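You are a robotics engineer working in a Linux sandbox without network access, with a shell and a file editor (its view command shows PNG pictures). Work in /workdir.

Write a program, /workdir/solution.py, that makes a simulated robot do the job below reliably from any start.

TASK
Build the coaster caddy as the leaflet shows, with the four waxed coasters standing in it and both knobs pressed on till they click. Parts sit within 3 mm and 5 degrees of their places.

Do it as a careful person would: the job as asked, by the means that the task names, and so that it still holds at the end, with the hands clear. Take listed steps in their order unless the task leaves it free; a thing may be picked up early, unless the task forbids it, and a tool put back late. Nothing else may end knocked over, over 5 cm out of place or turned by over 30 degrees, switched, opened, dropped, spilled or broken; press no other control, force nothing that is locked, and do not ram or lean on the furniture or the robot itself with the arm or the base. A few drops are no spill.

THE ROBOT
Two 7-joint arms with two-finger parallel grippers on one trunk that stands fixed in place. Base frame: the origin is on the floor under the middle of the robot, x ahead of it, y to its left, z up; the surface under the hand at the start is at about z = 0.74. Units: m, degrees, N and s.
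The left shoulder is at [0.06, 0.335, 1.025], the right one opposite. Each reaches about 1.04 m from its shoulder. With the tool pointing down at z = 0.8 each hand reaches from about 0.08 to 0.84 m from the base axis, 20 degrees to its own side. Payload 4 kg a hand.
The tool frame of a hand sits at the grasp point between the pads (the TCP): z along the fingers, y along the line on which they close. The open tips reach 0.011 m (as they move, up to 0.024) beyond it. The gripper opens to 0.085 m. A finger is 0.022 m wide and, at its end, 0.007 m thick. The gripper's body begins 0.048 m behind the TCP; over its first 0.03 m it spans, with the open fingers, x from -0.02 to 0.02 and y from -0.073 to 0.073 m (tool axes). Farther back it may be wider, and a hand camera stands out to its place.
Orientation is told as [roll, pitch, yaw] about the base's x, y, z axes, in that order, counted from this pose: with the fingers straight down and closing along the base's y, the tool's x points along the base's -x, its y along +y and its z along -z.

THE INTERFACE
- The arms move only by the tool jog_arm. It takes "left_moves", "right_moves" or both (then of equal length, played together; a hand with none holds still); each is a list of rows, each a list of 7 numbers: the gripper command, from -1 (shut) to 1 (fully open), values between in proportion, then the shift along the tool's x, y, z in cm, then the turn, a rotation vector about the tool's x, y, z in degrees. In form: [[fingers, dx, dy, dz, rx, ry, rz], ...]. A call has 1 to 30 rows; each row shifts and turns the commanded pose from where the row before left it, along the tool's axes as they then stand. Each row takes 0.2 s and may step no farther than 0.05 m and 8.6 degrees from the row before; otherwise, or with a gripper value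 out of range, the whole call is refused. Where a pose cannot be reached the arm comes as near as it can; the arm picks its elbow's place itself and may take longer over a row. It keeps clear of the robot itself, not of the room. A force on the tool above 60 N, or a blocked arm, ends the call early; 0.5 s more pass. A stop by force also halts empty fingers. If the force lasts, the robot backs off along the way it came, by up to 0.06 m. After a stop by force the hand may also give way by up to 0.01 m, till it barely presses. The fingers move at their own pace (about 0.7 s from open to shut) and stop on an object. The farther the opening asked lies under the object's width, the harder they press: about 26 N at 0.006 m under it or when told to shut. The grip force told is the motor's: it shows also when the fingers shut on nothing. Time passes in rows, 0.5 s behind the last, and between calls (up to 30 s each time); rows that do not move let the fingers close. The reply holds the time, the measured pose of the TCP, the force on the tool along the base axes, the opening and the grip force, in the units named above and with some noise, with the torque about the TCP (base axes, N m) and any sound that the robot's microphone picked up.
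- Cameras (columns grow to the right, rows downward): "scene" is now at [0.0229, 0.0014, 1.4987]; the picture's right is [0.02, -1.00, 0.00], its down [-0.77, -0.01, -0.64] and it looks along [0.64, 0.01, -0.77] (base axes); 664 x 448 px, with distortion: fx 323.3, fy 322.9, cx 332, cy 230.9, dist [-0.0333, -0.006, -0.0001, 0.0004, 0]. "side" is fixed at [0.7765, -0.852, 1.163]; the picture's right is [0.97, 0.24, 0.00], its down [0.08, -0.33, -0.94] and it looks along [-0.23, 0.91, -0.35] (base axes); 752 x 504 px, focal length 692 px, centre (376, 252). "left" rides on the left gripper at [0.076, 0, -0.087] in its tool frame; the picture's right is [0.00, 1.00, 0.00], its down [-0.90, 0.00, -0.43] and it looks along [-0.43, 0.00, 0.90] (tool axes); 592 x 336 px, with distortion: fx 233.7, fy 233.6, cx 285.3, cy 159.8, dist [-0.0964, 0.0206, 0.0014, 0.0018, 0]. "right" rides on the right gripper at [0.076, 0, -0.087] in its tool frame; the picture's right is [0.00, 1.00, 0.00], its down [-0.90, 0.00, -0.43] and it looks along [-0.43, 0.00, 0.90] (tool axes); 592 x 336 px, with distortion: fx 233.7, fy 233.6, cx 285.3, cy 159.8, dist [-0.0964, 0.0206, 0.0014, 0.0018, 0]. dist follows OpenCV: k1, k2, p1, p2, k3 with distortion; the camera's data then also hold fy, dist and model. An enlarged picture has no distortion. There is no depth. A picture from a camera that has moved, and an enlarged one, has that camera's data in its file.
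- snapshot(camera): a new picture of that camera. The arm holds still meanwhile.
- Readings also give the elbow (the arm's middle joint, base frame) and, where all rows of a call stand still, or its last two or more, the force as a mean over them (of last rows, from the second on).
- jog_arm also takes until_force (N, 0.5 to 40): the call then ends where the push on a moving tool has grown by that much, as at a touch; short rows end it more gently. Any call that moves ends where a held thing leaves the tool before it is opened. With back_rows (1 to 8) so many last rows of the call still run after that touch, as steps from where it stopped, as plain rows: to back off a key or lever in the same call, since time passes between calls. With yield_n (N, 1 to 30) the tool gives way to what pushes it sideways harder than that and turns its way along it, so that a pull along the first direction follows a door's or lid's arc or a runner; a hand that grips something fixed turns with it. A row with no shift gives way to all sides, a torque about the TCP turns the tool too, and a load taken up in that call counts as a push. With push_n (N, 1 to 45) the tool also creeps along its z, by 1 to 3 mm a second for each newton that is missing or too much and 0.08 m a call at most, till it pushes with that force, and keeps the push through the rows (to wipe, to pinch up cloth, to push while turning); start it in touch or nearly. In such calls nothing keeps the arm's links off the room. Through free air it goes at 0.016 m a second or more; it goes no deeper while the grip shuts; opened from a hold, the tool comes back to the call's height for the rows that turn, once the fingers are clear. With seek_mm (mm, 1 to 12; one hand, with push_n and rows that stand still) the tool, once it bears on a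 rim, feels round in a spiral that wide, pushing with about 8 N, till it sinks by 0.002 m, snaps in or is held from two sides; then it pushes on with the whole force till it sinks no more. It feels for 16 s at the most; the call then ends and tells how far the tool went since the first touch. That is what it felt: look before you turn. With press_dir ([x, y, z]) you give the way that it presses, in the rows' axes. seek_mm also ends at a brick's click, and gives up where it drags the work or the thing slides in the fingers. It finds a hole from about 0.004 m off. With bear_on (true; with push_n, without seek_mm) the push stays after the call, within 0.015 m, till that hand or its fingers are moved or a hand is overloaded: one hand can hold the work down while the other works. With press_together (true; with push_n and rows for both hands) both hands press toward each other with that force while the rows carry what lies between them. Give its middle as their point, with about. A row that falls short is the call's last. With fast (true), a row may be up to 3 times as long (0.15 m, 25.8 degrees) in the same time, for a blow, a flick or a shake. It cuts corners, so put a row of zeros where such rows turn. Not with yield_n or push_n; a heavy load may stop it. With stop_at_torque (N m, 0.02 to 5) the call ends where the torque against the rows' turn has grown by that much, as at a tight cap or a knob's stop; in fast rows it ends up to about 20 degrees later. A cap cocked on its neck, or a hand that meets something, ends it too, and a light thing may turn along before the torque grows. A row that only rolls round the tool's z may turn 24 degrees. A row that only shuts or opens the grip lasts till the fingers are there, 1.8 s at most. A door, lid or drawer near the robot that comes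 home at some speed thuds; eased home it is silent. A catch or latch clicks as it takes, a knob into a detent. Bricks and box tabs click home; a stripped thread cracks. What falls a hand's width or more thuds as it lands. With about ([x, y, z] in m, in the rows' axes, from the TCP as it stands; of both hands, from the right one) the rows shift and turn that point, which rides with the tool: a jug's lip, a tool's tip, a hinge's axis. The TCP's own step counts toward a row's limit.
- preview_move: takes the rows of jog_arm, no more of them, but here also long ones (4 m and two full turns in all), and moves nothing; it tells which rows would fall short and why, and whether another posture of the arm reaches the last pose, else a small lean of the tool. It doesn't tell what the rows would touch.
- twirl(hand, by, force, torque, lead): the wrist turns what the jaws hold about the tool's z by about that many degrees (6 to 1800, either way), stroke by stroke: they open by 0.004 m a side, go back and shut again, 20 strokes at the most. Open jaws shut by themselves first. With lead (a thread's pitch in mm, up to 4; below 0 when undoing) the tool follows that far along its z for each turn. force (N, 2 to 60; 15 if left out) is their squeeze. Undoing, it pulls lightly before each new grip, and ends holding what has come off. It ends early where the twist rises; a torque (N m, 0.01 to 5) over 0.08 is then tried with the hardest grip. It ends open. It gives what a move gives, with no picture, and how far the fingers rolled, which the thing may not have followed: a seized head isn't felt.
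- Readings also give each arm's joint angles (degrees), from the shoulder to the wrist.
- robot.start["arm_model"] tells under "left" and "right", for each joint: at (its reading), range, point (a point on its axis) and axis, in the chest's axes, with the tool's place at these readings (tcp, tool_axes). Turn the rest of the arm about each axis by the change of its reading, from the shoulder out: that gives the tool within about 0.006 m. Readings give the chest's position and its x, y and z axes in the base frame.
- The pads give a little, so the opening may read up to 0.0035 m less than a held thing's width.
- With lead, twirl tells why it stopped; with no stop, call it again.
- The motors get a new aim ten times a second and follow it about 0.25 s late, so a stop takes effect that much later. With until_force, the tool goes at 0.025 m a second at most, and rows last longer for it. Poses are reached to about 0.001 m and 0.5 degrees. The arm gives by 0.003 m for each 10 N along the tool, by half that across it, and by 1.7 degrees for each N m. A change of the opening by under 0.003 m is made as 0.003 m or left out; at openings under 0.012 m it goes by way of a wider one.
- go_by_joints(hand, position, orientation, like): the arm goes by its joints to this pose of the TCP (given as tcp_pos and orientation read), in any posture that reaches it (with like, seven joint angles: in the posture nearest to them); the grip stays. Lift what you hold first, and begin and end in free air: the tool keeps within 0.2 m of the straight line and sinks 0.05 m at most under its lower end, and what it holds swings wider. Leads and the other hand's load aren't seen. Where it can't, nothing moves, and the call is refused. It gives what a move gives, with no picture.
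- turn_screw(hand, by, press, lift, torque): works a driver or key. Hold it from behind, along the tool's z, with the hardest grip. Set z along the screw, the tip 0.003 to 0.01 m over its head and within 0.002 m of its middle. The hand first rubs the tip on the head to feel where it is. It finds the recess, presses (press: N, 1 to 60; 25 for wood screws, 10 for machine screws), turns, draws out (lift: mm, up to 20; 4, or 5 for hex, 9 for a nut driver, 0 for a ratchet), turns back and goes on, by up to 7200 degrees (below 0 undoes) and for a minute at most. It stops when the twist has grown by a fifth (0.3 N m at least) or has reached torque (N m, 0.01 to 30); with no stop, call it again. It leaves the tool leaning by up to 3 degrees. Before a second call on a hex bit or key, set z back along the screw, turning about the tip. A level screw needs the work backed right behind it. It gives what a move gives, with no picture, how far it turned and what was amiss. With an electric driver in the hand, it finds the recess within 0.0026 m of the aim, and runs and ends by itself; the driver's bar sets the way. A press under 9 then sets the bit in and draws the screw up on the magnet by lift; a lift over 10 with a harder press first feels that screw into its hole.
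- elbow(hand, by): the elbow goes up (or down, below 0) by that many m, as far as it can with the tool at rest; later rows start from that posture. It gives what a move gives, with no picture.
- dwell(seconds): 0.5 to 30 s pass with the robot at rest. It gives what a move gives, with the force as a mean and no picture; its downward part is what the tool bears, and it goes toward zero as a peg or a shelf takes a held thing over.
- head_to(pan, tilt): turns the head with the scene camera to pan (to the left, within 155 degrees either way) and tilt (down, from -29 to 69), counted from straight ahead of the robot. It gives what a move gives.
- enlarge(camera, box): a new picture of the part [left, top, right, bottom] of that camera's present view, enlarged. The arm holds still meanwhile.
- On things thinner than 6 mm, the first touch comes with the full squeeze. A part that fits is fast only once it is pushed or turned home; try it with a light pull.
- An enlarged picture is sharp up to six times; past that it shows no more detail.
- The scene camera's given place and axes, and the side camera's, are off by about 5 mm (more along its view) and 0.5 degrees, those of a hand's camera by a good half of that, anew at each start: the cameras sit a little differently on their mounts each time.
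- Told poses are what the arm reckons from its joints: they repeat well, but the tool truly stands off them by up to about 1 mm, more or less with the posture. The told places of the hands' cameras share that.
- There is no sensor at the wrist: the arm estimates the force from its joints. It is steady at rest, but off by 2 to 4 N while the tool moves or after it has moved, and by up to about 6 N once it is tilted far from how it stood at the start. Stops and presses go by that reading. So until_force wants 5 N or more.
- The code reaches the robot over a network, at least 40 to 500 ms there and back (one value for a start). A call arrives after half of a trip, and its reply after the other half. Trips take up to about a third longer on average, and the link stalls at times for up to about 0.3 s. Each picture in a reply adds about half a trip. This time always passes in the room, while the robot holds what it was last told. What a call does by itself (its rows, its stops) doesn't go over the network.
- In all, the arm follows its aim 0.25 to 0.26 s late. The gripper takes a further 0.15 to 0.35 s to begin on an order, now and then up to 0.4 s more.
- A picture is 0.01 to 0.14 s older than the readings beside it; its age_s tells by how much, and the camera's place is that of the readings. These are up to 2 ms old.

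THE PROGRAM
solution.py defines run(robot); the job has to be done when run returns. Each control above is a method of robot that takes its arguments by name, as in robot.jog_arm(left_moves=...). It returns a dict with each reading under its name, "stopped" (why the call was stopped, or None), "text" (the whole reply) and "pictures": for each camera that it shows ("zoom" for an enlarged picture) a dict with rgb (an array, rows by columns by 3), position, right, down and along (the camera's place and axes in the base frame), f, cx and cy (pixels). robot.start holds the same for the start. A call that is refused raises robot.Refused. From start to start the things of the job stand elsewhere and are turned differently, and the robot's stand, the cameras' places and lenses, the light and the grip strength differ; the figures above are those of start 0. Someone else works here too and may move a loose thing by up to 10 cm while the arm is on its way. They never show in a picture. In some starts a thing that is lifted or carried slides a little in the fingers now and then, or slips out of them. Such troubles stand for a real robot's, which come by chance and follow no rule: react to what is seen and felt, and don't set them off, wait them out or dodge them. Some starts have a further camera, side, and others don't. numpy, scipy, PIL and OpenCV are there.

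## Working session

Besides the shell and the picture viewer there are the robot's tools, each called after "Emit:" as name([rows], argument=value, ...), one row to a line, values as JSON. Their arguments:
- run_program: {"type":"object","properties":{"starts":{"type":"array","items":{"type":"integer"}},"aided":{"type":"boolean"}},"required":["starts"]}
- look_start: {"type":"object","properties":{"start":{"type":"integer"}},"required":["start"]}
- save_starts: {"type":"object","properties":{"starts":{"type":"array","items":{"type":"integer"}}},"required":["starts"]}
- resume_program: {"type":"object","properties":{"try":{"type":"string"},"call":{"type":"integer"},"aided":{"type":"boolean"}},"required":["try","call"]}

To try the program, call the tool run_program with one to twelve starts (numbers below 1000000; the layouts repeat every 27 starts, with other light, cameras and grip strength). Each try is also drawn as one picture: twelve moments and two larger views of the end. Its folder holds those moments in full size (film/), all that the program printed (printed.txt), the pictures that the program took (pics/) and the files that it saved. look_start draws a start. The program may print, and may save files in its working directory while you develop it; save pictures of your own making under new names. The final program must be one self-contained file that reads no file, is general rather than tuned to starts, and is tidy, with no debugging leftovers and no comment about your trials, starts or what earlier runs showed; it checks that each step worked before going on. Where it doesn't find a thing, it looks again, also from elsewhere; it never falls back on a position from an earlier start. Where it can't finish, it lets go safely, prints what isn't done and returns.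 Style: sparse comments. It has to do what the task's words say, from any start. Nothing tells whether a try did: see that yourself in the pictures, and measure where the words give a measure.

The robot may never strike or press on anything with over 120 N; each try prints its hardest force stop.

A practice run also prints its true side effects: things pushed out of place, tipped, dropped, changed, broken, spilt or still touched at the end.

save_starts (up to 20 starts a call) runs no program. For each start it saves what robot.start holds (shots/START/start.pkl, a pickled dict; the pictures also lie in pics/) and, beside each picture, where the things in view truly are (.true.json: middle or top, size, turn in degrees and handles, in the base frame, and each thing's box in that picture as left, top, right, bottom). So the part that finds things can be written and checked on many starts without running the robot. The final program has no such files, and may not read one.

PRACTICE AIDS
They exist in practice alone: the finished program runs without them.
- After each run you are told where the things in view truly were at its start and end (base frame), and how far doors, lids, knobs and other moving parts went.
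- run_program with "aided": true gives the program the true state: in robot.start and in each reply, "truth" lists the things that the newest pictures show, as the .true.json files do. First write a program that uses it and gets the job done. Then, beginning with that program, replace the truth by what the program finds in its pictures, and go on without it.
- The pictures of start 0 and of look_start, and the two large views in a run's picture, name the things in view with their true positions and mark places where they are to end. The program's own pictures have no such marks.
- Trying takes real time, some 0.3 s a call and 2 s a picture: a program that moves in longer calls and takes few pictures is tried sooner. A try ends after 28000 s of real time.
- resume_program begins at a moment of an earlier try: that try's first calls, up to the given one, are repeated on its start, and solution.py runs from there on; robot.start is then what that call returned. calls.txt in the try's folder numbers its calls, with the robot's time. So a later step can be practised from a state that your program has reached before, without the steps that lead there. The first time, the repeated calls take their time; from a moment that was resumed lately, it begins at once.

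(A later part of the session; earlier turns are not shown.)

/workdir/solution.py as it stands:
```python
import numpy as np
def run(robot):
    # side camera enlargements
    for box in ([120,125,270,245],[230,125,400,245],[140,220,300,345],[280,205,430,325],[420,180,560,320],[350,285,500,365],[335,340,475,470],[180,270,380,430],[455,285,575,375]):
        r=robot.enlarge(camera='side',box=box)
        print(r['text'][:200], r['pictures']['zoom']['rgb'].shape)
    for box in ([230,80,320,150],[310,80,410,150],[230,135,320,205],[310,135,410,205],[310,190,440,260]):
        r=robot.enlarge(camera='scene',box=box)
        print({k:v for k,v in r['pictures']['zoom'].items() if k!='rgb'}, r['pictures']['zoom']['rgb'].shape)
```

```bash
cd /workdir; ls runs/004_start1 runs/004_start1/pics; cat runs/004_start1/calls.txt | head; python3 -c "
from PIL import Image
import glob
f=sorted(glob.glob('runs/004_start1/pics/*zoom.png'))
W=Image.new('RGB',(752*2,504*2))
for i in range(4): W.paste(Image.open(f[i]),((i%2)*752,(i//2)*504))
W.save('tmp/a.png')
W=Image.new('RGB',(752*2,504*3))
for i in range(5): W.paste(Image.open(f[4+i]),((i%2)*752,(i//2)*504))
W.save('tmp/b.png')
W=Image.new('RGB',(664*2,448*2))
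for i in range(4): W.paste(Image.open(f[9+i]),((i%2)*664,(i//2)*448))
W.save('tmp/c.png')
"
```

```text
runs/004_start1:
calls.txt
film
film.png
pics
printed.txt
solution.py

runs/004_start1/pics:
000_left.json
000_left.png
000_right.json
000_right.png
000_scene.json
000_scene.png
000_side.json
000_side.png
001_zoom.json
001_zoom.png
002_zoom.json
002_zoom.png
003_zoom.json
003_zoom.png
004_zoom.json
004_zoom.png
005_zoom.json
005_zoom.png
006_zoom.json
006_zoom.png
007_zoom.json
007_zoom.png
008_zoom.json
008_zoom.png
009_zoom.json
009_zoom.png
010_zoom.json
010_zoom.png
011_zoom.json
011_zoom.png
012_zoom.json
012_zoom.png
013_zoom.json
013_zoom.png
014_zoom.json
014_zoom.png
1 0.1 s enlarge
2 0.2 s enlarge
3 0.4 s enlarge
4 0.5 s enlarge
5 0.7 s enlarge
6 0.8 s enlarge
7 0.9 s enlarge
8 1.1 s enlarge
9 1.2 s enlarge
10 1.4 s enlarge
```

View /workdir/tmp/a.png

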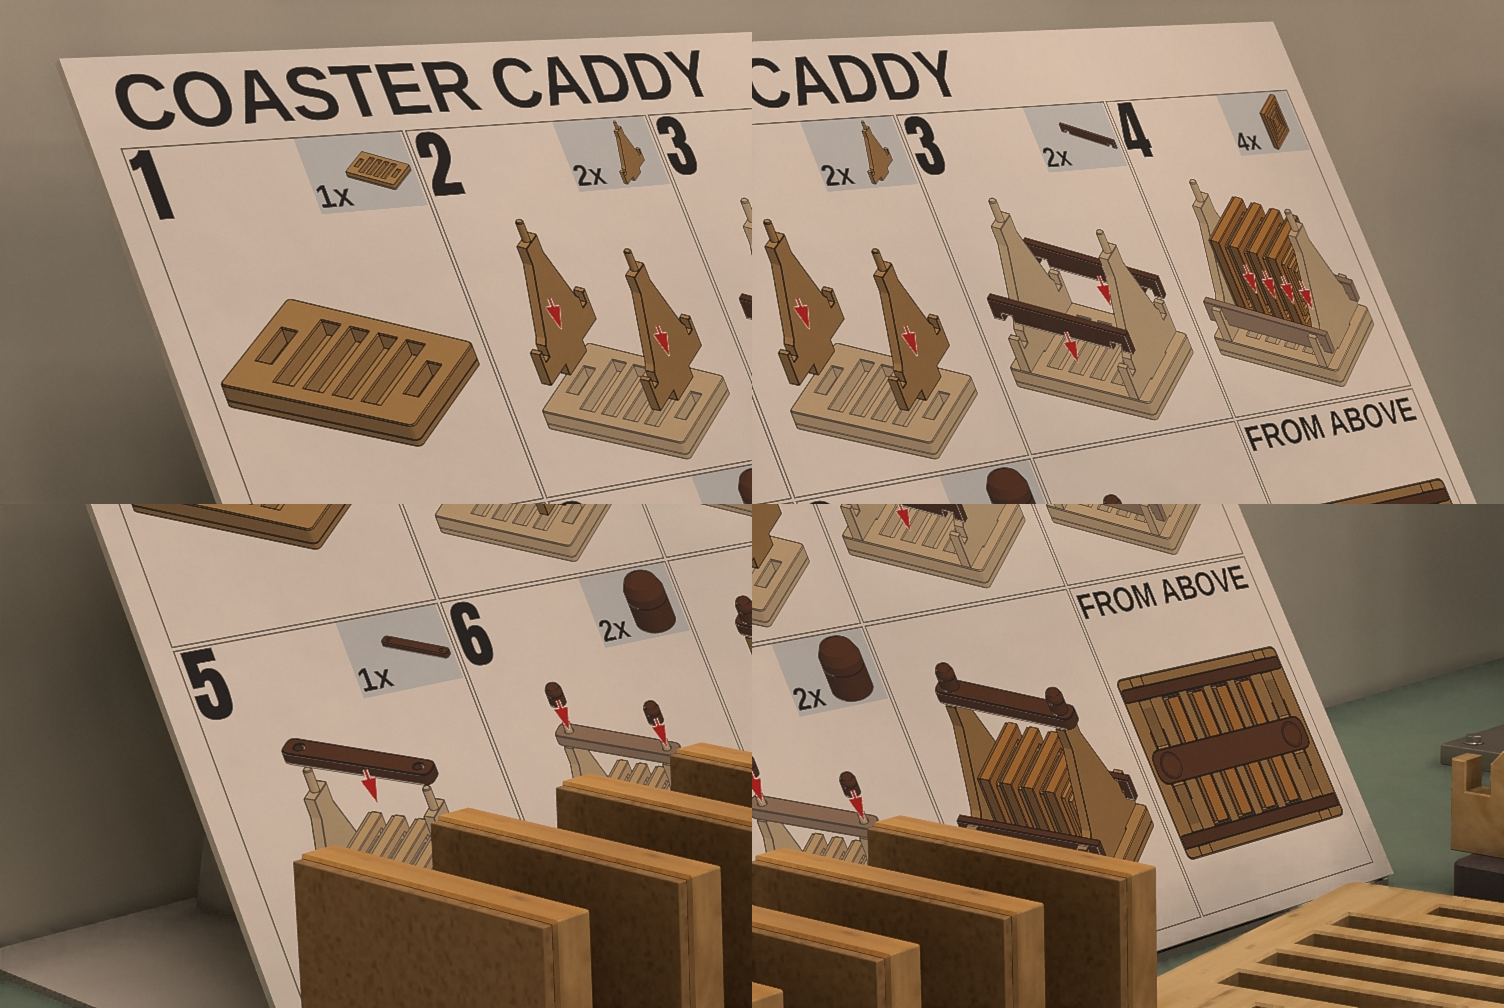

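View /workdir/tmp/b.png

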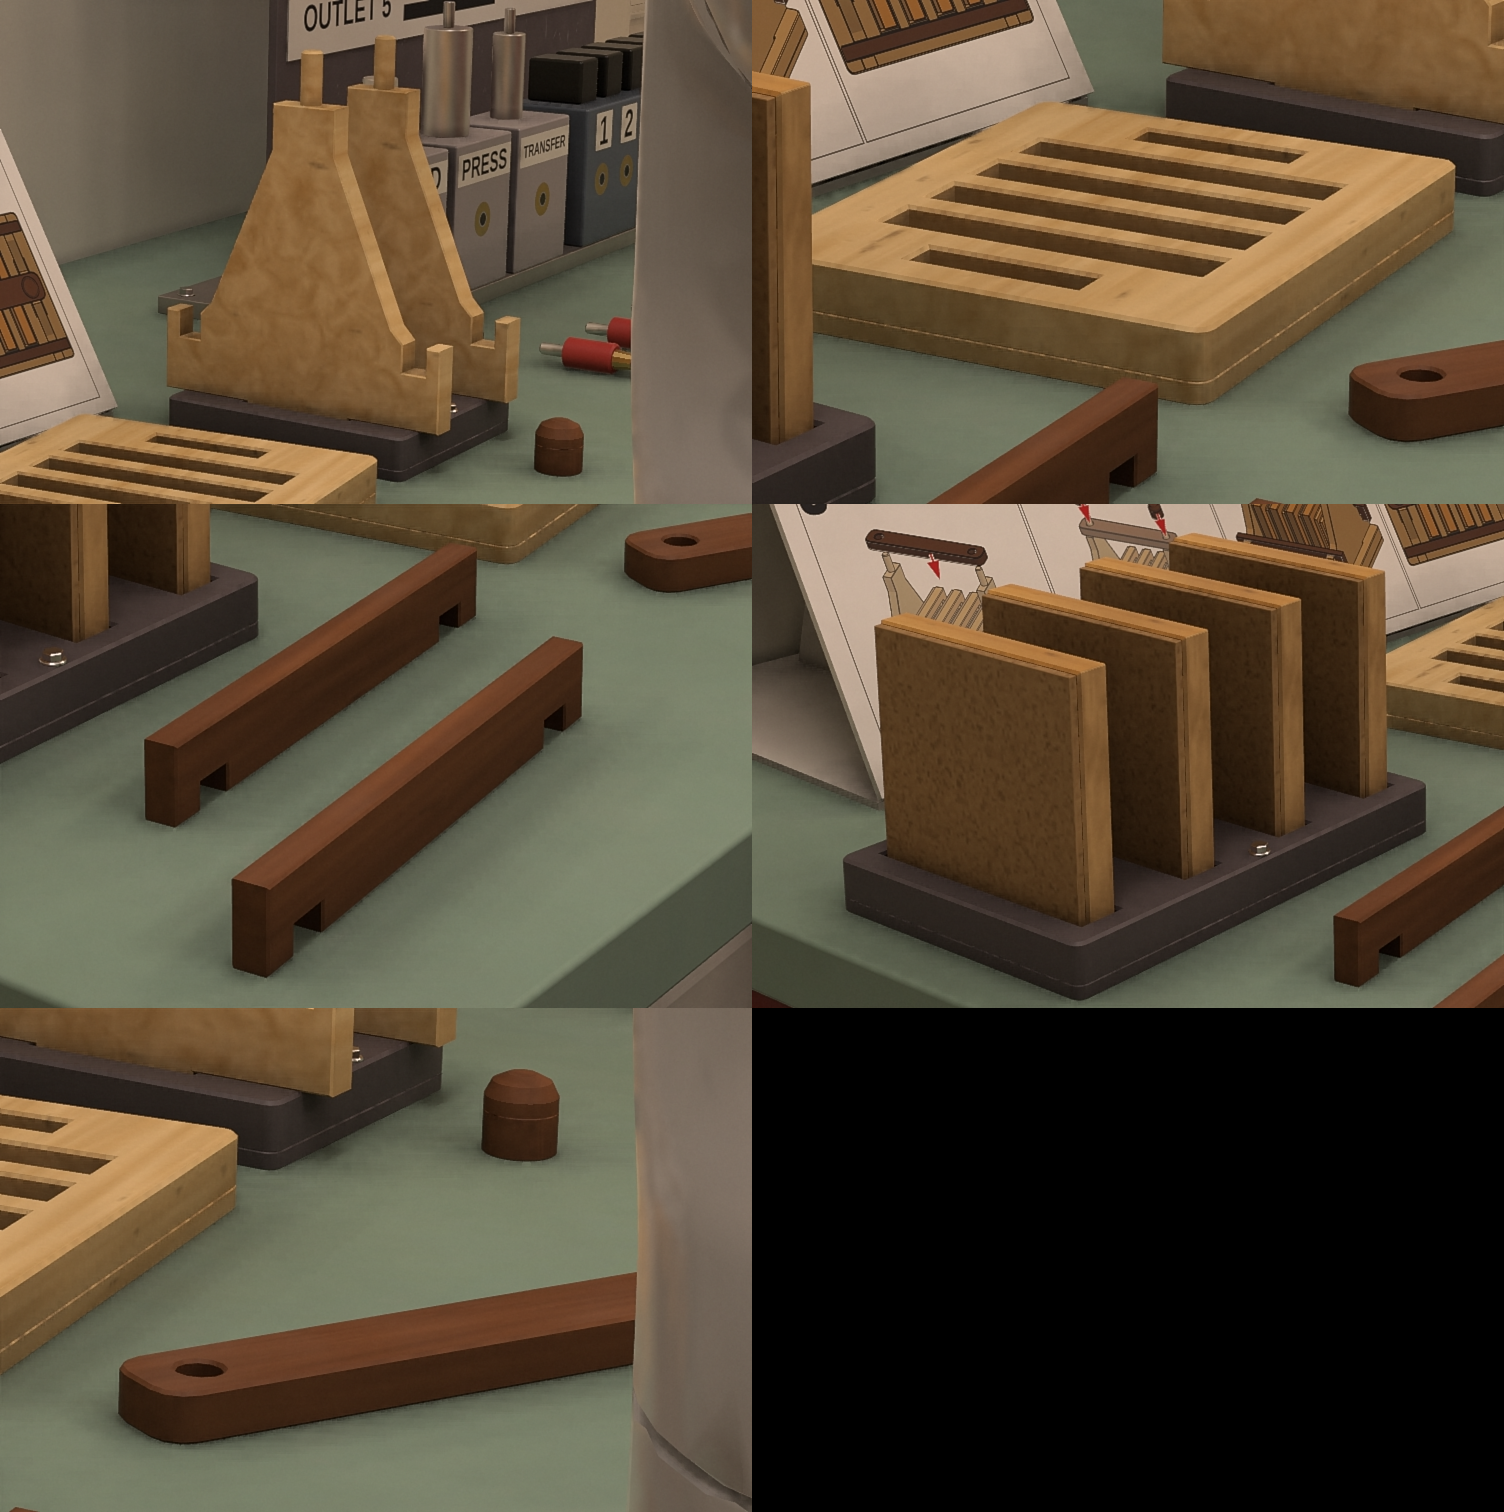

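View /workdir/tmp/c.png

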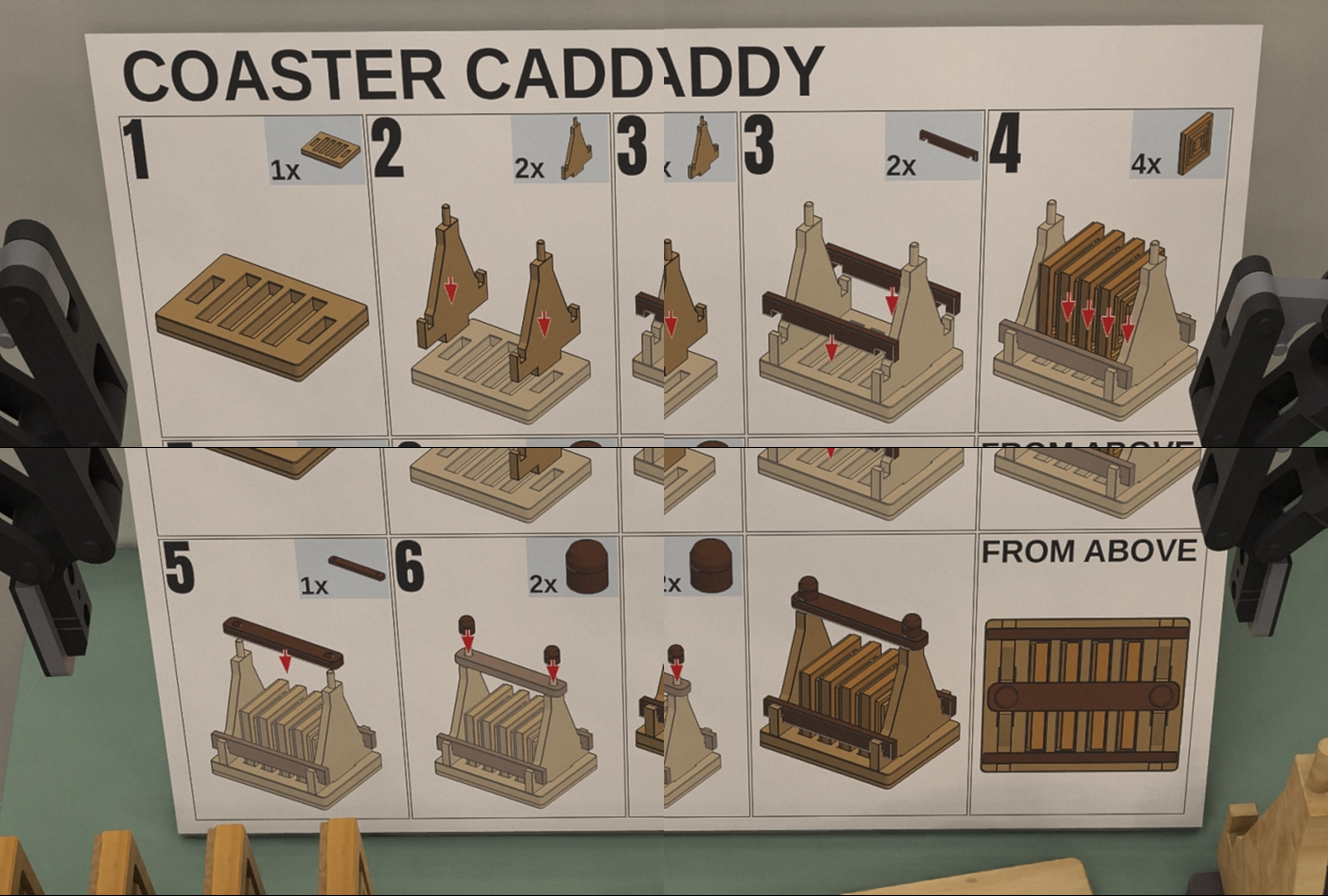

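```bash
mkdir -p /workdir/dev; cd /workdir; cat > dev/mini.py <<'E'
import numpy as np, pickle
from scipy.spatial.transform import Rotation as Rot
DOWN=np.diag([-1.,1.,-1.])
def Rz(a): return Rot.from_euler('z',a,degrees=True).as_matrix()
def Ry(a): return Rot.from_euler('y',a,degrees=True).as_matrix()
def Rx(a): return Rot.from_euler('x',a,degrees=True).as_matrix()
def tool(yaw,lean=0): return Rz(yaw)@Ry(-lean)@DOWN
class M:
    def __init__(s,robot):
        s.r=robot; s.last=robot.start; s.g={'left':1,'right':1}; s.log=[]
    def pose(s,h):
        return np.array(s.last[h+'_tcp_pos']), Rot.from_euler('xyz',s.last[h+'_orientation'],degrees=True).as_matrix()@DOWN
    def rows(s,h,p,R,step=.03,turn=7):
        p0,R0=s.pose(h); rv=Rot.from_matrix(R0.T@R).as_rotvec()
        n=int(max(1,np.ceil(np.linalg.norm(p-p0)/step),np.ceil(np.degrees(np.linalg.norm(rv))/turn)))
        out=[]
        for i in range(n):
            Ri=R0@Rot.from_rotvec(rv*i/n).as_matrix()
            out.append([s.g[h],*(Ri.T@(p-p0)/n*100),*np.degrees(rv/n)])
        return [[float(v) for v in r] for r in out]
    def go(s,h,p,R,step=.03,**k):
        rows=s.rows(h,np.array(p,float),R,step)
        for i in range(0,len(rows),30):
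            s.last=s.r.jog_arm(**{h+'_moves':rows[i:i+30]},**k)
        q,Q=s.pose(h)
        print('go',h,np.round(p,4),'err',np.round((q-p)*1000,1),round(np.degrees(Rot.from_matrix(Q.T@R).magnitude()),2),s.last['stopped'],s.last[h+'_joint angles'],s.last[h+'_force'],list(s.last.get('pictures',{})))
    def grip(s,h,w):
        s.g[h]=float(np.clip(w/0.085*2-1,-1,1))
        s.last=s.r.jog_arm(**{h+'_moves':[[s.g[h],0,0,0,0,0,0]]*2})
        print('grip',w,s.last[h+'_gripper_width'],s.last[h+'_grip_force'])
    def snap(s,c,box=None,tag=''):
        r=s.r.snapshot(camera=c) if box is None else s.r.enlarge(camera=c,box=box)
        p=r['pictures'][c if box is None else 'zoom']
        s.log.append((tag,c,p,{k:v for k,v in s.last.items() if k!='pictures'}))
        return r
    def save(s): pickle.dump(s.log,open('log.pkl','wb'))
E
cat dev/mini.py > solution.py; cat >> solution.py <<'E'
def run(robot):
    m=M(robot)
    b=np.array([.477,-.079,.76])
    m.go('left',[.35,.35,1.05],tool(0))
    print(m.last['text'])
    def view(h,tgt,yaw,lean,d,tag,box=None):
        R=tool(yaw,lean)
        along=R@np.array([-.43,0,.903]); down=R@np.array([-.903,0,-.43])
        ray=along-0.15*down; ray/=np.linalg.norm(ray)
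        cam=np.array(tgt)-d*ray
        p=cam-R@np.array([.076,0,-.087])
        m.go(h,p,R)
        r=m.snap(h,None,tag)
        if box: m.snap(h,box,tag)
        return r
    r=view('right',b,0,0,.3,'base',[145,45,425,205]); print(r['text']); print(r.keys())
    view('right',b,0,-15,.27,'base',[145,35,425,215])
    view('right',b,45,0,.3,'base',[145,45,425,205])
    view('right',b,90,0,.3,'base',[145,45,425,205])
    view('right',b,135,0,.3,'base',[145,45,425,205])
    view('right',b,90,0,.3,'base')
    view('right',b,0,0,.3,'base')
    view('right',b,-45,0,.3,'base',[145,45,425,205])
    view('right',b,-90,0,.3,'base',[145,45,425,205])
    m.save()
E
```

```text
(no output)
```

Emit:
run_program(starts=[1], aided=true)

```text
start 1: the program ran to its end; ended at 20 s after 26 calls; force stops 0; side effects: none; picture: runs/005_start1/film.png
truly, at the start (base frame, m): caddy base middle [0.477, -0.079, 0.75], turned 97.0 degrees; waxed coaster middle [0.485, 0.249, 0.792], turned 0.0 degrees; waxed coaster middle [0.485, 0.203, 0.792], turned 0.0 degrees; waxed coaster middle [0.485, 0.157, 0.792], turned 0.0 degrees; waxed coaster middle [0.485, 0.111, 0.792], turned 0.0 degrees; caddy end piece middle [0.485, -0.223, 0.83], turned -90.0 degrees; caddy rail middle [0.315, 0.171, 0.751], turned -84.0 degrees; caddy end piece middle [0.485, -0.287, 0.83], turned -90.0 degrees; caddy rail middle [0.38, 0.125, 0.751], turned 97.0 degrees; caddy handle bar middle [0.321, -0.085, 0.746], turned 62.0 degrees; caddy knob middle [0.499, -0.403, 0.751], turned 93.0 degrees; caddy knob middle [0.383, -0.26, 0.751], turned 174.0 degrees; red hose plug middle [0.445, -0.428, 0.747], turned -90.0 degrees; coaster caddy leaflet middle [0.687, -0.013,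 0.873], turned -93.0 degrees; red hose plug middle [0.445, -0.482, 0.747], turned -90.0 degrees; red trainer hose middle [0.353, -0.493, 0.744]
truly, at the end (base frame, m): caddy base middle [0.477, -0.079, 0.75], turned 97.0 degrees; waxed coaster middle [0.485, 0.249, 0.792], turned 0.0 degrees; waxed coaster middle [0.485, 0.203, 0.792], turned 0.0 degrees; waxed coaster middle [0.485, 0.157, 0.792], turned 0.0 degrees; waxed coaster middle [0.485, 0.111, 0.792], turned 0.0 degrees; caddy end piece middle [0.485, -0.223, 0.83], turned -90.0 degrees; caddy rail middle [0.315, 0.171, 0.751], turned -84.0 degrees; caddy end piece middle [0.485, -0.287, 0.83], turned -90.0 degrees; caddy rail middle [0.38, 0.125, 0.751], turned 97.0 degrees; caddy handle bar middle [0.321, -0.085, 0.746], turned 62.0 degrees; caddy knob middle [0.499, -0.403, 0.751], turned 93.0 degrees; caddy knob middle [0.383, -0.26, 0.751], turned 174.0 degrees; coaster caddy leaflet middle [0.687, -0.013, 0.873], turned -93.0 degrees; red hose plug middle [0.445, -0.428, 0.747], turned -90.0 degrees
go left [0.35 0.35 1.05] err [ 0.  -0.6 -0.8] 0.1 None [-89.3, 8.3, -92.2, 106.0, 8.5, 74.4, 174.7] [-0.4, -1.9, 0.1] []
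clock: 2.0
left_tcp_pos: [0.35, 0.3494, 1.0492]
left_orientation: [-0.1, 0.0, 0.0]
left_force: [-0.4, -1.9, 0.1]
left_moment: [0.32, -0.13, 0.17]
left_gripper_width: 0.0852
left_grip_force: 0.1
left_joint angles: [-89.3, 8.3, -92.2, 106.0, 8.5, 74.4, 174.7]
left_elbow: [0.049, 0.3853, 1.4421]
right_tcp_pos: [0.4921, -0.2302, 0.9867]
right_orientation: [0.0, 0.0, 0.1]
right_force: [-0.4, 0.2, -0.3]
right_moment: [-0.04, -0.02, 0.0]
right_gripper_width: 0.0852
right_grip_force: 0.0
right_joint angles: [-22.0, 31.6, -55.4, 89.9, 26.8, 72.8, 142.6]
right_elbow: [0.257, -0.418, 1.386]
left joints allow a turn about the tool's z of: [70.0, -360.0]
chest position: [-0.0, 0.0001, 1.0249]
chest axes: [[1.0, 0.0, 0.0], [0.0, 1.0, 0.0], [0.0, 0.0, 1.0]]
head pan, tilt: [-3.8, 58.5]
go right [ 0.4656 -0.079   0.96  ] err [ 0.4  0.5 -0.5] 0.2 None [1.5, 36.6, -51.4, 86.1, 29.5, 71.7, 123.2] [-1.0, -2.0, 0.1] []
taken
dict_keys(['stopped', 'text', 'taken', 'truth', 'pictures'])
go right [ 0.5188 -0.079   0.9261] err [-0.2  0.   0.4] 0.57 None [4.4, 53.3, -48.9, 62.3, 26.5, 89.4, 134.1] [-2.8, 0.1, -0.5] []
go right [ 0.469 -0.087  0.96 ] err [ 0.1  0.  -0.4] 0.45 None [-4.0, 41.0, -62.4, 86.5, 37.4, 75.2, 162.5] [0.6, 0.9, -2.2] []
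go right [ 0.477  -0.0904  0.96  ] err [-1.8  0.3 -0.5] 6.2 None [-3.0, 77.9, -117.1, 85.6, 78.6, 117.4, 175.5] [-1.6, -0.6, 0.0] []
go right [ 0.485 -0.087  0.96 ] err [-10.9  -2.7  -0.3] 50.9 None [-3.0, 77.7, -117.0, 86.1, 78.6, 117.3, 175.4] [-0.8, -1.0, -0.7] []
go right [ 0.477  -0.0904  0.96  ] err [-4.1  0.6 -0.5] 5.91 None [-3.0, 77.7, -117.0, 86.2, 78.5, 117.3, 175.2] [-0.1, -0.5, -0.4] []
go right [ 0.4656 -0.079   0.96  ] err [-0.2  0.  -0.3] 0.14 None [-7.3, 60.0, -92.5, 86.1, 60.3, 94.2, 99.6] [-1.0, -0.7, -1.5] []
go right [ 0.469 -0.071  0.96 ] err [1.  0.2 0. ] 0.1 None [-6.0, 54.7, -83.9, 84.3, 54.3, 88.4, 59.1] [-1.3, -0.2, 0.1] []
go right [ 0.477  -0.0676  0.96  ] err [-0.3 -0.3 -0.4] 0.1 None [-4.1, 49.1, -73.7, 82.9, 47.0, 82.6, 20.2] [-2.2, 0.1, -1.6] []
```

```bash
cd /workdir; ls runs/005_start1 runs/005_start1/pics; cat > dev/mont.py <<'E'
import sys,glob
from PIL import Image, ImageDraw
def mont(files,out,cols=3,scale=1.0):
    ims=[Image.open(f).convert('RGB') for f in files]
    w=int(max(i.width for i in ims)*scale);h=int(max(i.height for i in ims)*scale)
    W=Image.new('RGB',(w*cols,h*((len(ims)+cols-1)//cols)))
    for k,(f,i) in enumerate(zip(files,ims)):
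        i=i.resize((int(i.width*scale),int(i.height*scale)),Image.LANCZOS)
        ImageDraw.Draw(i).text((3,3),f.split('/')[-1],fill=(255,255,0))
        W.paste(i,((k%cols)*w,(k//cols)*h))
    W.save(out)
if __name__=='__main__':
    mont(sys.argv[4:],sys.argv[1],int(sys.argv[2]),float(sys.argv[3]))
E
python3 dev/mont.py tmp/a.png 3 1 $(ls runs/005_start1/pics/*.png | grep -v 000_ | head -6)
```

```text
runs/005_start1:
calls.txt
film
film.png
log.pkl
pics
printed.txt
solution.py

runs/005_start1/pics:
000_left.json
000_left.png
000_right.json
000_right.png
000_scene.json
000_scene.png
000_side.json
000_side.png
003_right.json
003_right.png
004_zoom.json
004_zoom.png
007_right.json
007_right.png
008_zoom.json
008_zoom.png
010_right.json
010_right.png
011_zoom.json
011_zoom.png
013_right.json
013_right.png
014_zoom.json
014_zoom.png
017_right.json
017_right.png
018_zoom.json
018_zoom.png
020_right.json
020_right.png
022_right.json
022_right.png
025_right.json
025_right.png
026_zoom.json
026_zoom.png
028_right.json
028_right.png
029_zoom.json
029_zoom.png
```

View /workdir/tmp/a.png

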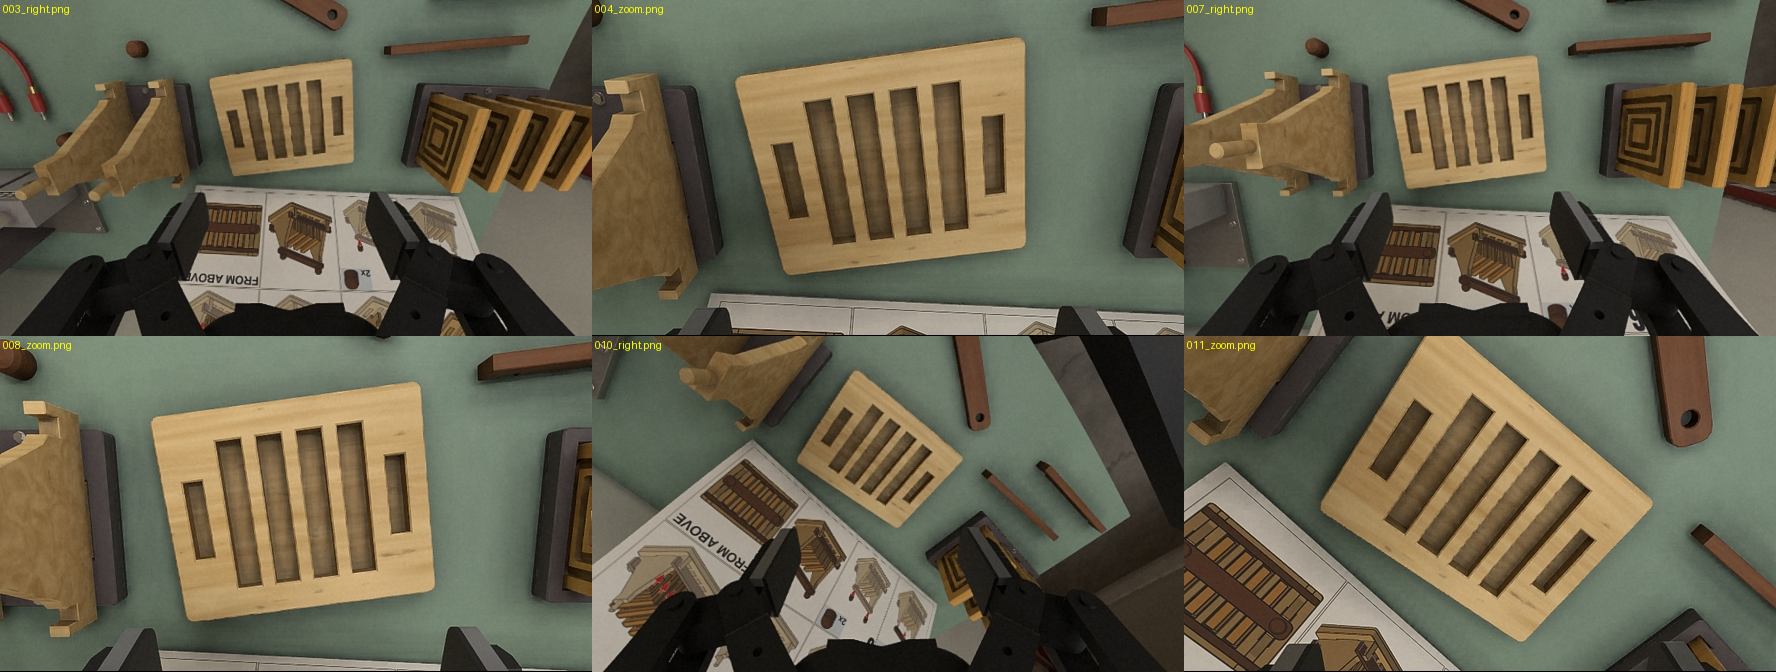

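```bash
cd /workdir; cat >> dev/mini.py <<'E'
    def view(s,h,tgt,yaw,lean,d,tag,up=0.15):
        R=tool(yaw,lean)
        along=R@np.array([-.43,0,.903]); down=R@np.array([-.903,0,-.43])
        ray=along-up*down; ray/=np.linalg.norm(ray)
        cam=np.array(tgt)-d*ray
        p=cam-R@np.array([.076,0,-.087])
        s.go(h,p,R); s.last=s.r.dwell(seconds=.5)
    def zoom(s,c,tgt,rad,tag=''):
        if c in('left','right'):
            p,R=s.pose(c); P=s.r.start['pictures'][c]
            pos=p+R@np.array([.076,0,-.087]); A=np.array([R@[0,1,0],R@[-.903,0,-.43],R@[-.43,0,.903]])
        else:
            P=s.r.start['pictures'][c]; pos=P['position']; A=np.array([P['right'],P['down'],P['along']])
        v=A@(np.array(tgt)-pos); u=np.array([P['cx'],P['cy']])+P['f']*v[:2]/v[2]; r=P['f']*rad/v[2]
        H,W=P['rgb'].shape[:2]
        box=[int(max(0,u[0]-r*W/H)),int(max(0,u[1]-r)),int(min(W,u[0]+r*W/H)),int(min(H,u[1]+r))]
        try: return s.snap(c,box,tag)
        except s.r.Refused as e: print('refused',e,box)
E
cat dev/mini.py > solution.py; cat >> solution.py <<'E'
def run(robot):
    m=M(robot)
    b=np.array([.477,-.079,.76])
    m.go('left',[.35,.35,1.05],tool(0))
    m.view('right',b,7,-17,.26,'base')
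    m.zoom('right',b,.075,'base'); 
    ax=Rz(97)@[1,0,0]; ay=Rz(97)@[0,1,0]
    m.zoom('right',b+.05*ax+.03*ay,.028,'base'); m.zoom('right',b-.05*ax-.03*ay,.028,'base')
    hb=np.array([.321,-.085,.752])
    m.view('right',hb,-28,-17,.2,'bar'); m.zoom('right',hb,.052,'bar'); m.zoom('right',hb+.066*Rz(62)@[1,0,0],.02,'bar')
    # end piece
    m.go('right',[.485,-.223,1.0],tool(0)); m.zoom('side',[.485,-.223,1.04],.09,'gripper')
    m.grip('right',.04); m.zoom('side',[.485,-.223,1.04],.09,'gripper')
    m.go('right',[.485,-.223,.885],tool(0),step=.01)
    m.snap('right',None,'pre')
    m.grip('right',0)
    m.snap('right',None,'held')
    m.go('right',[.485,-.223,.93],tool(0),step=.01)
    m.go('right',[.485,-.223,1.1],tool(0))
    S=robot.start['pictures']['side']; print(S['position'],S['along'])
    m.go('right',[.40,0,1.08],tool(0))
    d=np.array([.40,0,0])-S['position']; yaw=np.degrees(np.arctan2(d[1],d[0]))+90; print('yaw',yaw)
    m.go('right',[.40,0,1.02],tool(yaw)); m.last=robot.dwell(seconds=.5)
    m.zoom('side',[.40,0,.965],.1,'end'); m.zoom('side',[.40,0,1.07],.1,'end');m.zoom('side',[.40,0,.9],.05,'end');  m.snap('right',None,'held')
    m.go('right',[.40,0,1.02],tool(yaw-90)); m.last=robot.dwell(seconds=.5)
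    m.zoom('side',[.40,0,.965],.1,'end'); m.zoom('side',[.40,0,1.07],.1,'end')
    print(m.last['truth'])
    m.save()
E
```

```text
(no output)
```

Emit:
run_program(starts=[1], aided=true)

```text
start 1: the program ran to its end; ended at 33 s after 31 calls; force stops 0; side effects: caddy end0 is still touched; picture: runs/006_start1/film.png
truly, at the start (base frame, m): caddy base middle [0.477, -0.079, 0.75], turned 97.0 degrees; waxed coaster middle [0.485, 0.249, 0.792], turned 0.0 degrees; waxed coaster middle [0.485, 0.203, 0.792], turned 0.0 degrees; waxed coaster middle [0.485, 0.157, 0.792], turned 0.0 degrees; waxed coaster middle [0.485, 0.111, 0.792], turned 0.0 degrees; caddy end piece middle [0.485, -0.223, 0.83], turned -90.0 degrees; caddy rail middle [0.315, 0.171, 0.751], turned -84.0 degrees; caddy end piece middle [0.485, -0.287, 0.83], turned -90.0 degrees; caddy rail middle [0.38, 0.125, 0.751], turned 97.0 degrees; caddy handle bar middle [0.321, -0.085, 0.746], turned 62.0 degrees; caddy knob middle [0.499, -0.403, 0.751], turned 93.0 degrees; caddy knob middle [0.383, -0.26, 0.751], turned 174.0 degrees; red hose plug middle [0.445, -0.428, 0.747], turned -90.0 degrees; coaster caddy leaflet middle [0.687, -0.013, 0.873], turned -93.0 degrees; red hose plug middle [0.445, -0.482, 0.747], turned -90.0 degrees; red trainer hose middle [0.353, -0.493, 0.744]
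truly, at the end (base frame, m): caddy base middle [0.477, -0.079, 0.75], turned 97.0 degrees; waxed coaster middle [0.485, 0.249, 0.792], turned 0.0 degrees; waxed coaster middle [0.485, 0.203, 0.792], turned 0.0 degrees; waxed coaster middle [0.485, 0.157, 0.792], turned 0.0 degrees; waxed coaster middle [0.485, 0.111, 0.792], turned 0.0 degrees; caddy end piece middle [0.399, 0.001, 0.964], turned -147.0 degrees; caddy rail middle [0.315, 0.171, 0.751], turned -84.0 degrees; caddy end piece middle [0.485, -0.287, 0.83], turned -90.0 degrees; caddy rail middle [0.38, 0.125, 0.751], turned 97.0 degrees; caddy handle bar middle [0.321, -0.085, 0.746], turned 62.0 degrees; caddy knob middle [0.499, -0.403, 0.751], turned 93.0 degrees; caddy knob middle [0.383, -0.26, 0.751], turned 174.0 degrees; coaster caddy leaflet middle [0.687, -0.013, 0.873], turned -93.0 degrees
, -53.4, 96.6, 30.5, 64.4, 138.0] [-2.2, -0.5, -2.5] []
go right [ 0.485 -0.223  1.1  ] err [-0.3  0.4 -0.7] 0.2 None [-21.1, 26.5, -58.3, 74.8, 22.4, 90.5, 145.7] [-2.4, 0.2, -0.6] []
[-0.0349  0.6899  1.0425] [ 0.5935 -0.7787 -0.2034]
go right [0.4  0.   1.08] err [ 0.5 -0.7 -0.8] 0.22 None [14.0, 31.2, -54.5, 70.9, 25.0, 89.7, 115.5] [-1.5, 0.6, -1.5] []
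yaw 32.226561080735294
go right [0.4  0.   1.02] err [0.  0.3 0.3] 0.03 None [10.0, 36.3, -61.5, 79.5, 31.6, 82.5, 141.6] [-1.8, -0.1, 0.8] []
go right [0.4  0.   1.02] err [-0.7  1.2 -0.7] 0.62 None [20.3, 28.8, -38.5, 80.0, 17.6, 77.3, 63.6] [-0.9, -1.9, -1.1] []
[{'name': 'caddy base', 'centre': [0.477, -0.079, 0.75], 'size': [0.172, 0.136, 0.02], 'yaw': 97.0, 'tilt': 0, 'foot_top_z': [0.74, 0.76]}, {'name': 'waxed coaster', 'centre': [0.485, 0.249, 0.792], 'size': [0.095, 0.095, 0.015], 'yaw': 0.0, 'tilt': 90, 'foot_top_z': [0.745, 0.84]}, {'name': 'waxed coaster', 'centre': [0.485, 0.203, 0.792], 'size': [0.095, 0.095, 0.015], 'yaw': 0.0, 'tilt': 90, 'foot_top_z': [0.745, 0.84]}, {'name': 'waxed coaster', 'centre': [0.485, 0.157, 0.792], 'size': [0.095, 0.095, 0.015], 'yaw': 0.0, 'tilt': 90, 'foot_top_z': [0.745, 0.84]}, {'name': 'waxed coaster', 'centre': [0.485, 0.111, 0.792], 'size': [0.095, 0.095, 0.015], 'yaw': 0.0, 'tilt': 90, 'foot_top_z': [0.745, 0.84]}, {'name': 'caddy end piece', 'centre': [0.399, 0.001, 0.964], 'size': [0.012, 0.134, 0.168], 'yaw': -147.0, 'tilt': 1, 'foot_top_z': [0.879, 1.048]}, {'name': 'caddy rail', 'centre': [0.315, 0.171, 0.751], 'size': [0.168, 0.01, 0.022], 'yaw': -84.0, 'tilt': 0, 'foot_top_z': [0.74, 0.762]}, {'name': 'caddy end piece', 'centre': [0.485, -0.287, 0.83], 'size': [0.012, 0.134, 0.168], 'yaw': -90.0, 'tilt': 0, 'foot_top_z': [0.746, 0.914]}, {'name': 'caddy rail', 'centre': [0.38, 0.125, 0.751], 'size': [0.168, 0.01, 0.022], 'yaw': 97.0, 'tilt': 0, 'foot_top_z': [0.74, 0.762]}, {'name': 'caddy handle bar', 'centre': [0.321, -0.085, 0.746], 'size': [0.164, 0.026, 0.012], 'yaw': 62.0, 'tilt': 0, 'foot_top_z': [0.74, 0.752]}, {'name': 'caddy knob', 'centre': [0.499, -0.403, 0.751], 'size': [0.02, 0.02, 0.022], 'yaw': 93.0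, 'tilt': 0, 'foot_top_z': [0.74, 0.762]}, {'name': 'caddy knob', 'centre': [0.383, -0.26, 0.751], 'size': [0.02, 0.02, 0.022], 'yaw': 174.0, 'tilt': 0, 'foot_top_z': [0.74, 0.762]}, {'name': 'coaster caddy leaflet', 'centre': [0.687, -0.013, 0.873], 'size': [0.42, 0.193, 0.265], 'yaw': -93.0, 'tilt': 0, 'foot_top_z': [0.74, 1.005]}]
```

```bash
cd /workdir; cat runs/006_start1/printed.txt | head -24 | cut -c1-200; F=($(ls runs/006_start1/pics/*.png | grep -v 000_)); python3 dev/mont.py tmp/a.png 3 1 ${F[@]:0:5} ${F[@]:7:2} ${F[12]};  python3 dev/mont.py tmp/b.png 3 0.9 ${F[@]:5:2} ${F[@]:9:3} ${F[@]:13:2}
```

```text
go left [0.35 0.35 1.05] err [ 0.3  0.1 -1. ] 0.1 None [-89.1, 8.2, -91.8, 106.0, 8.4, 74.4, 175.0] [-0.8, -2.4, -0.3] []
go right [ 0.5242 -0.0732  0.9146] err [0.3 0.1 1. ] 0.12 None [7.4, 56.6, -48.5, 57.2, 28.6, 93.5, 140.5] [-1.4, -2.2, -2.3] []
go right [ 0.3629 -0.1073  0.8466] err [ 0.2  0.7 -1.1] 0.23 None [-5.5, 41.4, -46.7, 107.1, 17.3, 51.4, 105.1] [-0.8, -2.4, -0.3] []
go right [ 0.485 -0.223  1.   ] err [ 0.  -0.2  0.4] 0.33 None [-22.0, 30.4, -56.7, 89.1, 25.9, 74.7, 141.7] [-2.5, 0.8, -0.8] []
grip 0.04 0.0404 0.0
go right [ 0.485 -0.223  0.885] err [-0.1 -1.   0.5] 0.36 None [-18.4, 37.9, -50.5, 101.0, 34.4, 57.5, 134.8] [0.9, 0.7, 1.6] []
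grip 0 0.012 22.2
go right [ 0.485 -0.223  0.93 ] err [0.2 0.8 0.5] 0.22 None [-20.0, 34.8, -53.4, 96.6, 30.5, 64.4, 138.0] [-2.2, -0.5, -2.5] []
go right [ 0.485 -0.223  1.1  ] err [-0.3  0.4 -0.7] 0.2 None [-21.1, 26.5, -58.3, 74.8, 22.4, 90.5, 145.7] [-2.4, 0.2, -0.6] []
[-0.0349  0.6899  1.0425] [ 0.5935 -0.7787 -0.2034]
go right [0.4  0.   1.08] err [ 0.5 -0.7 -0.8] 0.22 None [14.0, 31.2, -54.5, 70.9, 25.0, 89.7, 115.5] [-1.5, 0.6, -1.5] []
yaw 32.226561080735294
go right [0.4  0.   1.02] err [0.  0.3 0.3] 0.03 None [10.0, 36.3, -61.5, 79.5, 31.6, 82.5, 141.6] [-1.8, -0.1, 0.8] []
go right [0.4  0.   1.02] err [-0.7  1.2 -0.7] 0.62 None [20.3, 28.8, -38.5, 80.0, 17.6, 77.3, 63.6] [-0.9, -1.9, -1.1] []
[{'name': 'caddy base', 'centre': [0.477, -0.079, 0.75], 'size': [0.172, 0.136, 0.02], 'yaw': 97.0, 'tilt': 0, 'foot_top_z': [0.74, 0.76]}, {'name': 'waxed coaster', 'centre': [0.485, 0.249, 0.792], '
```

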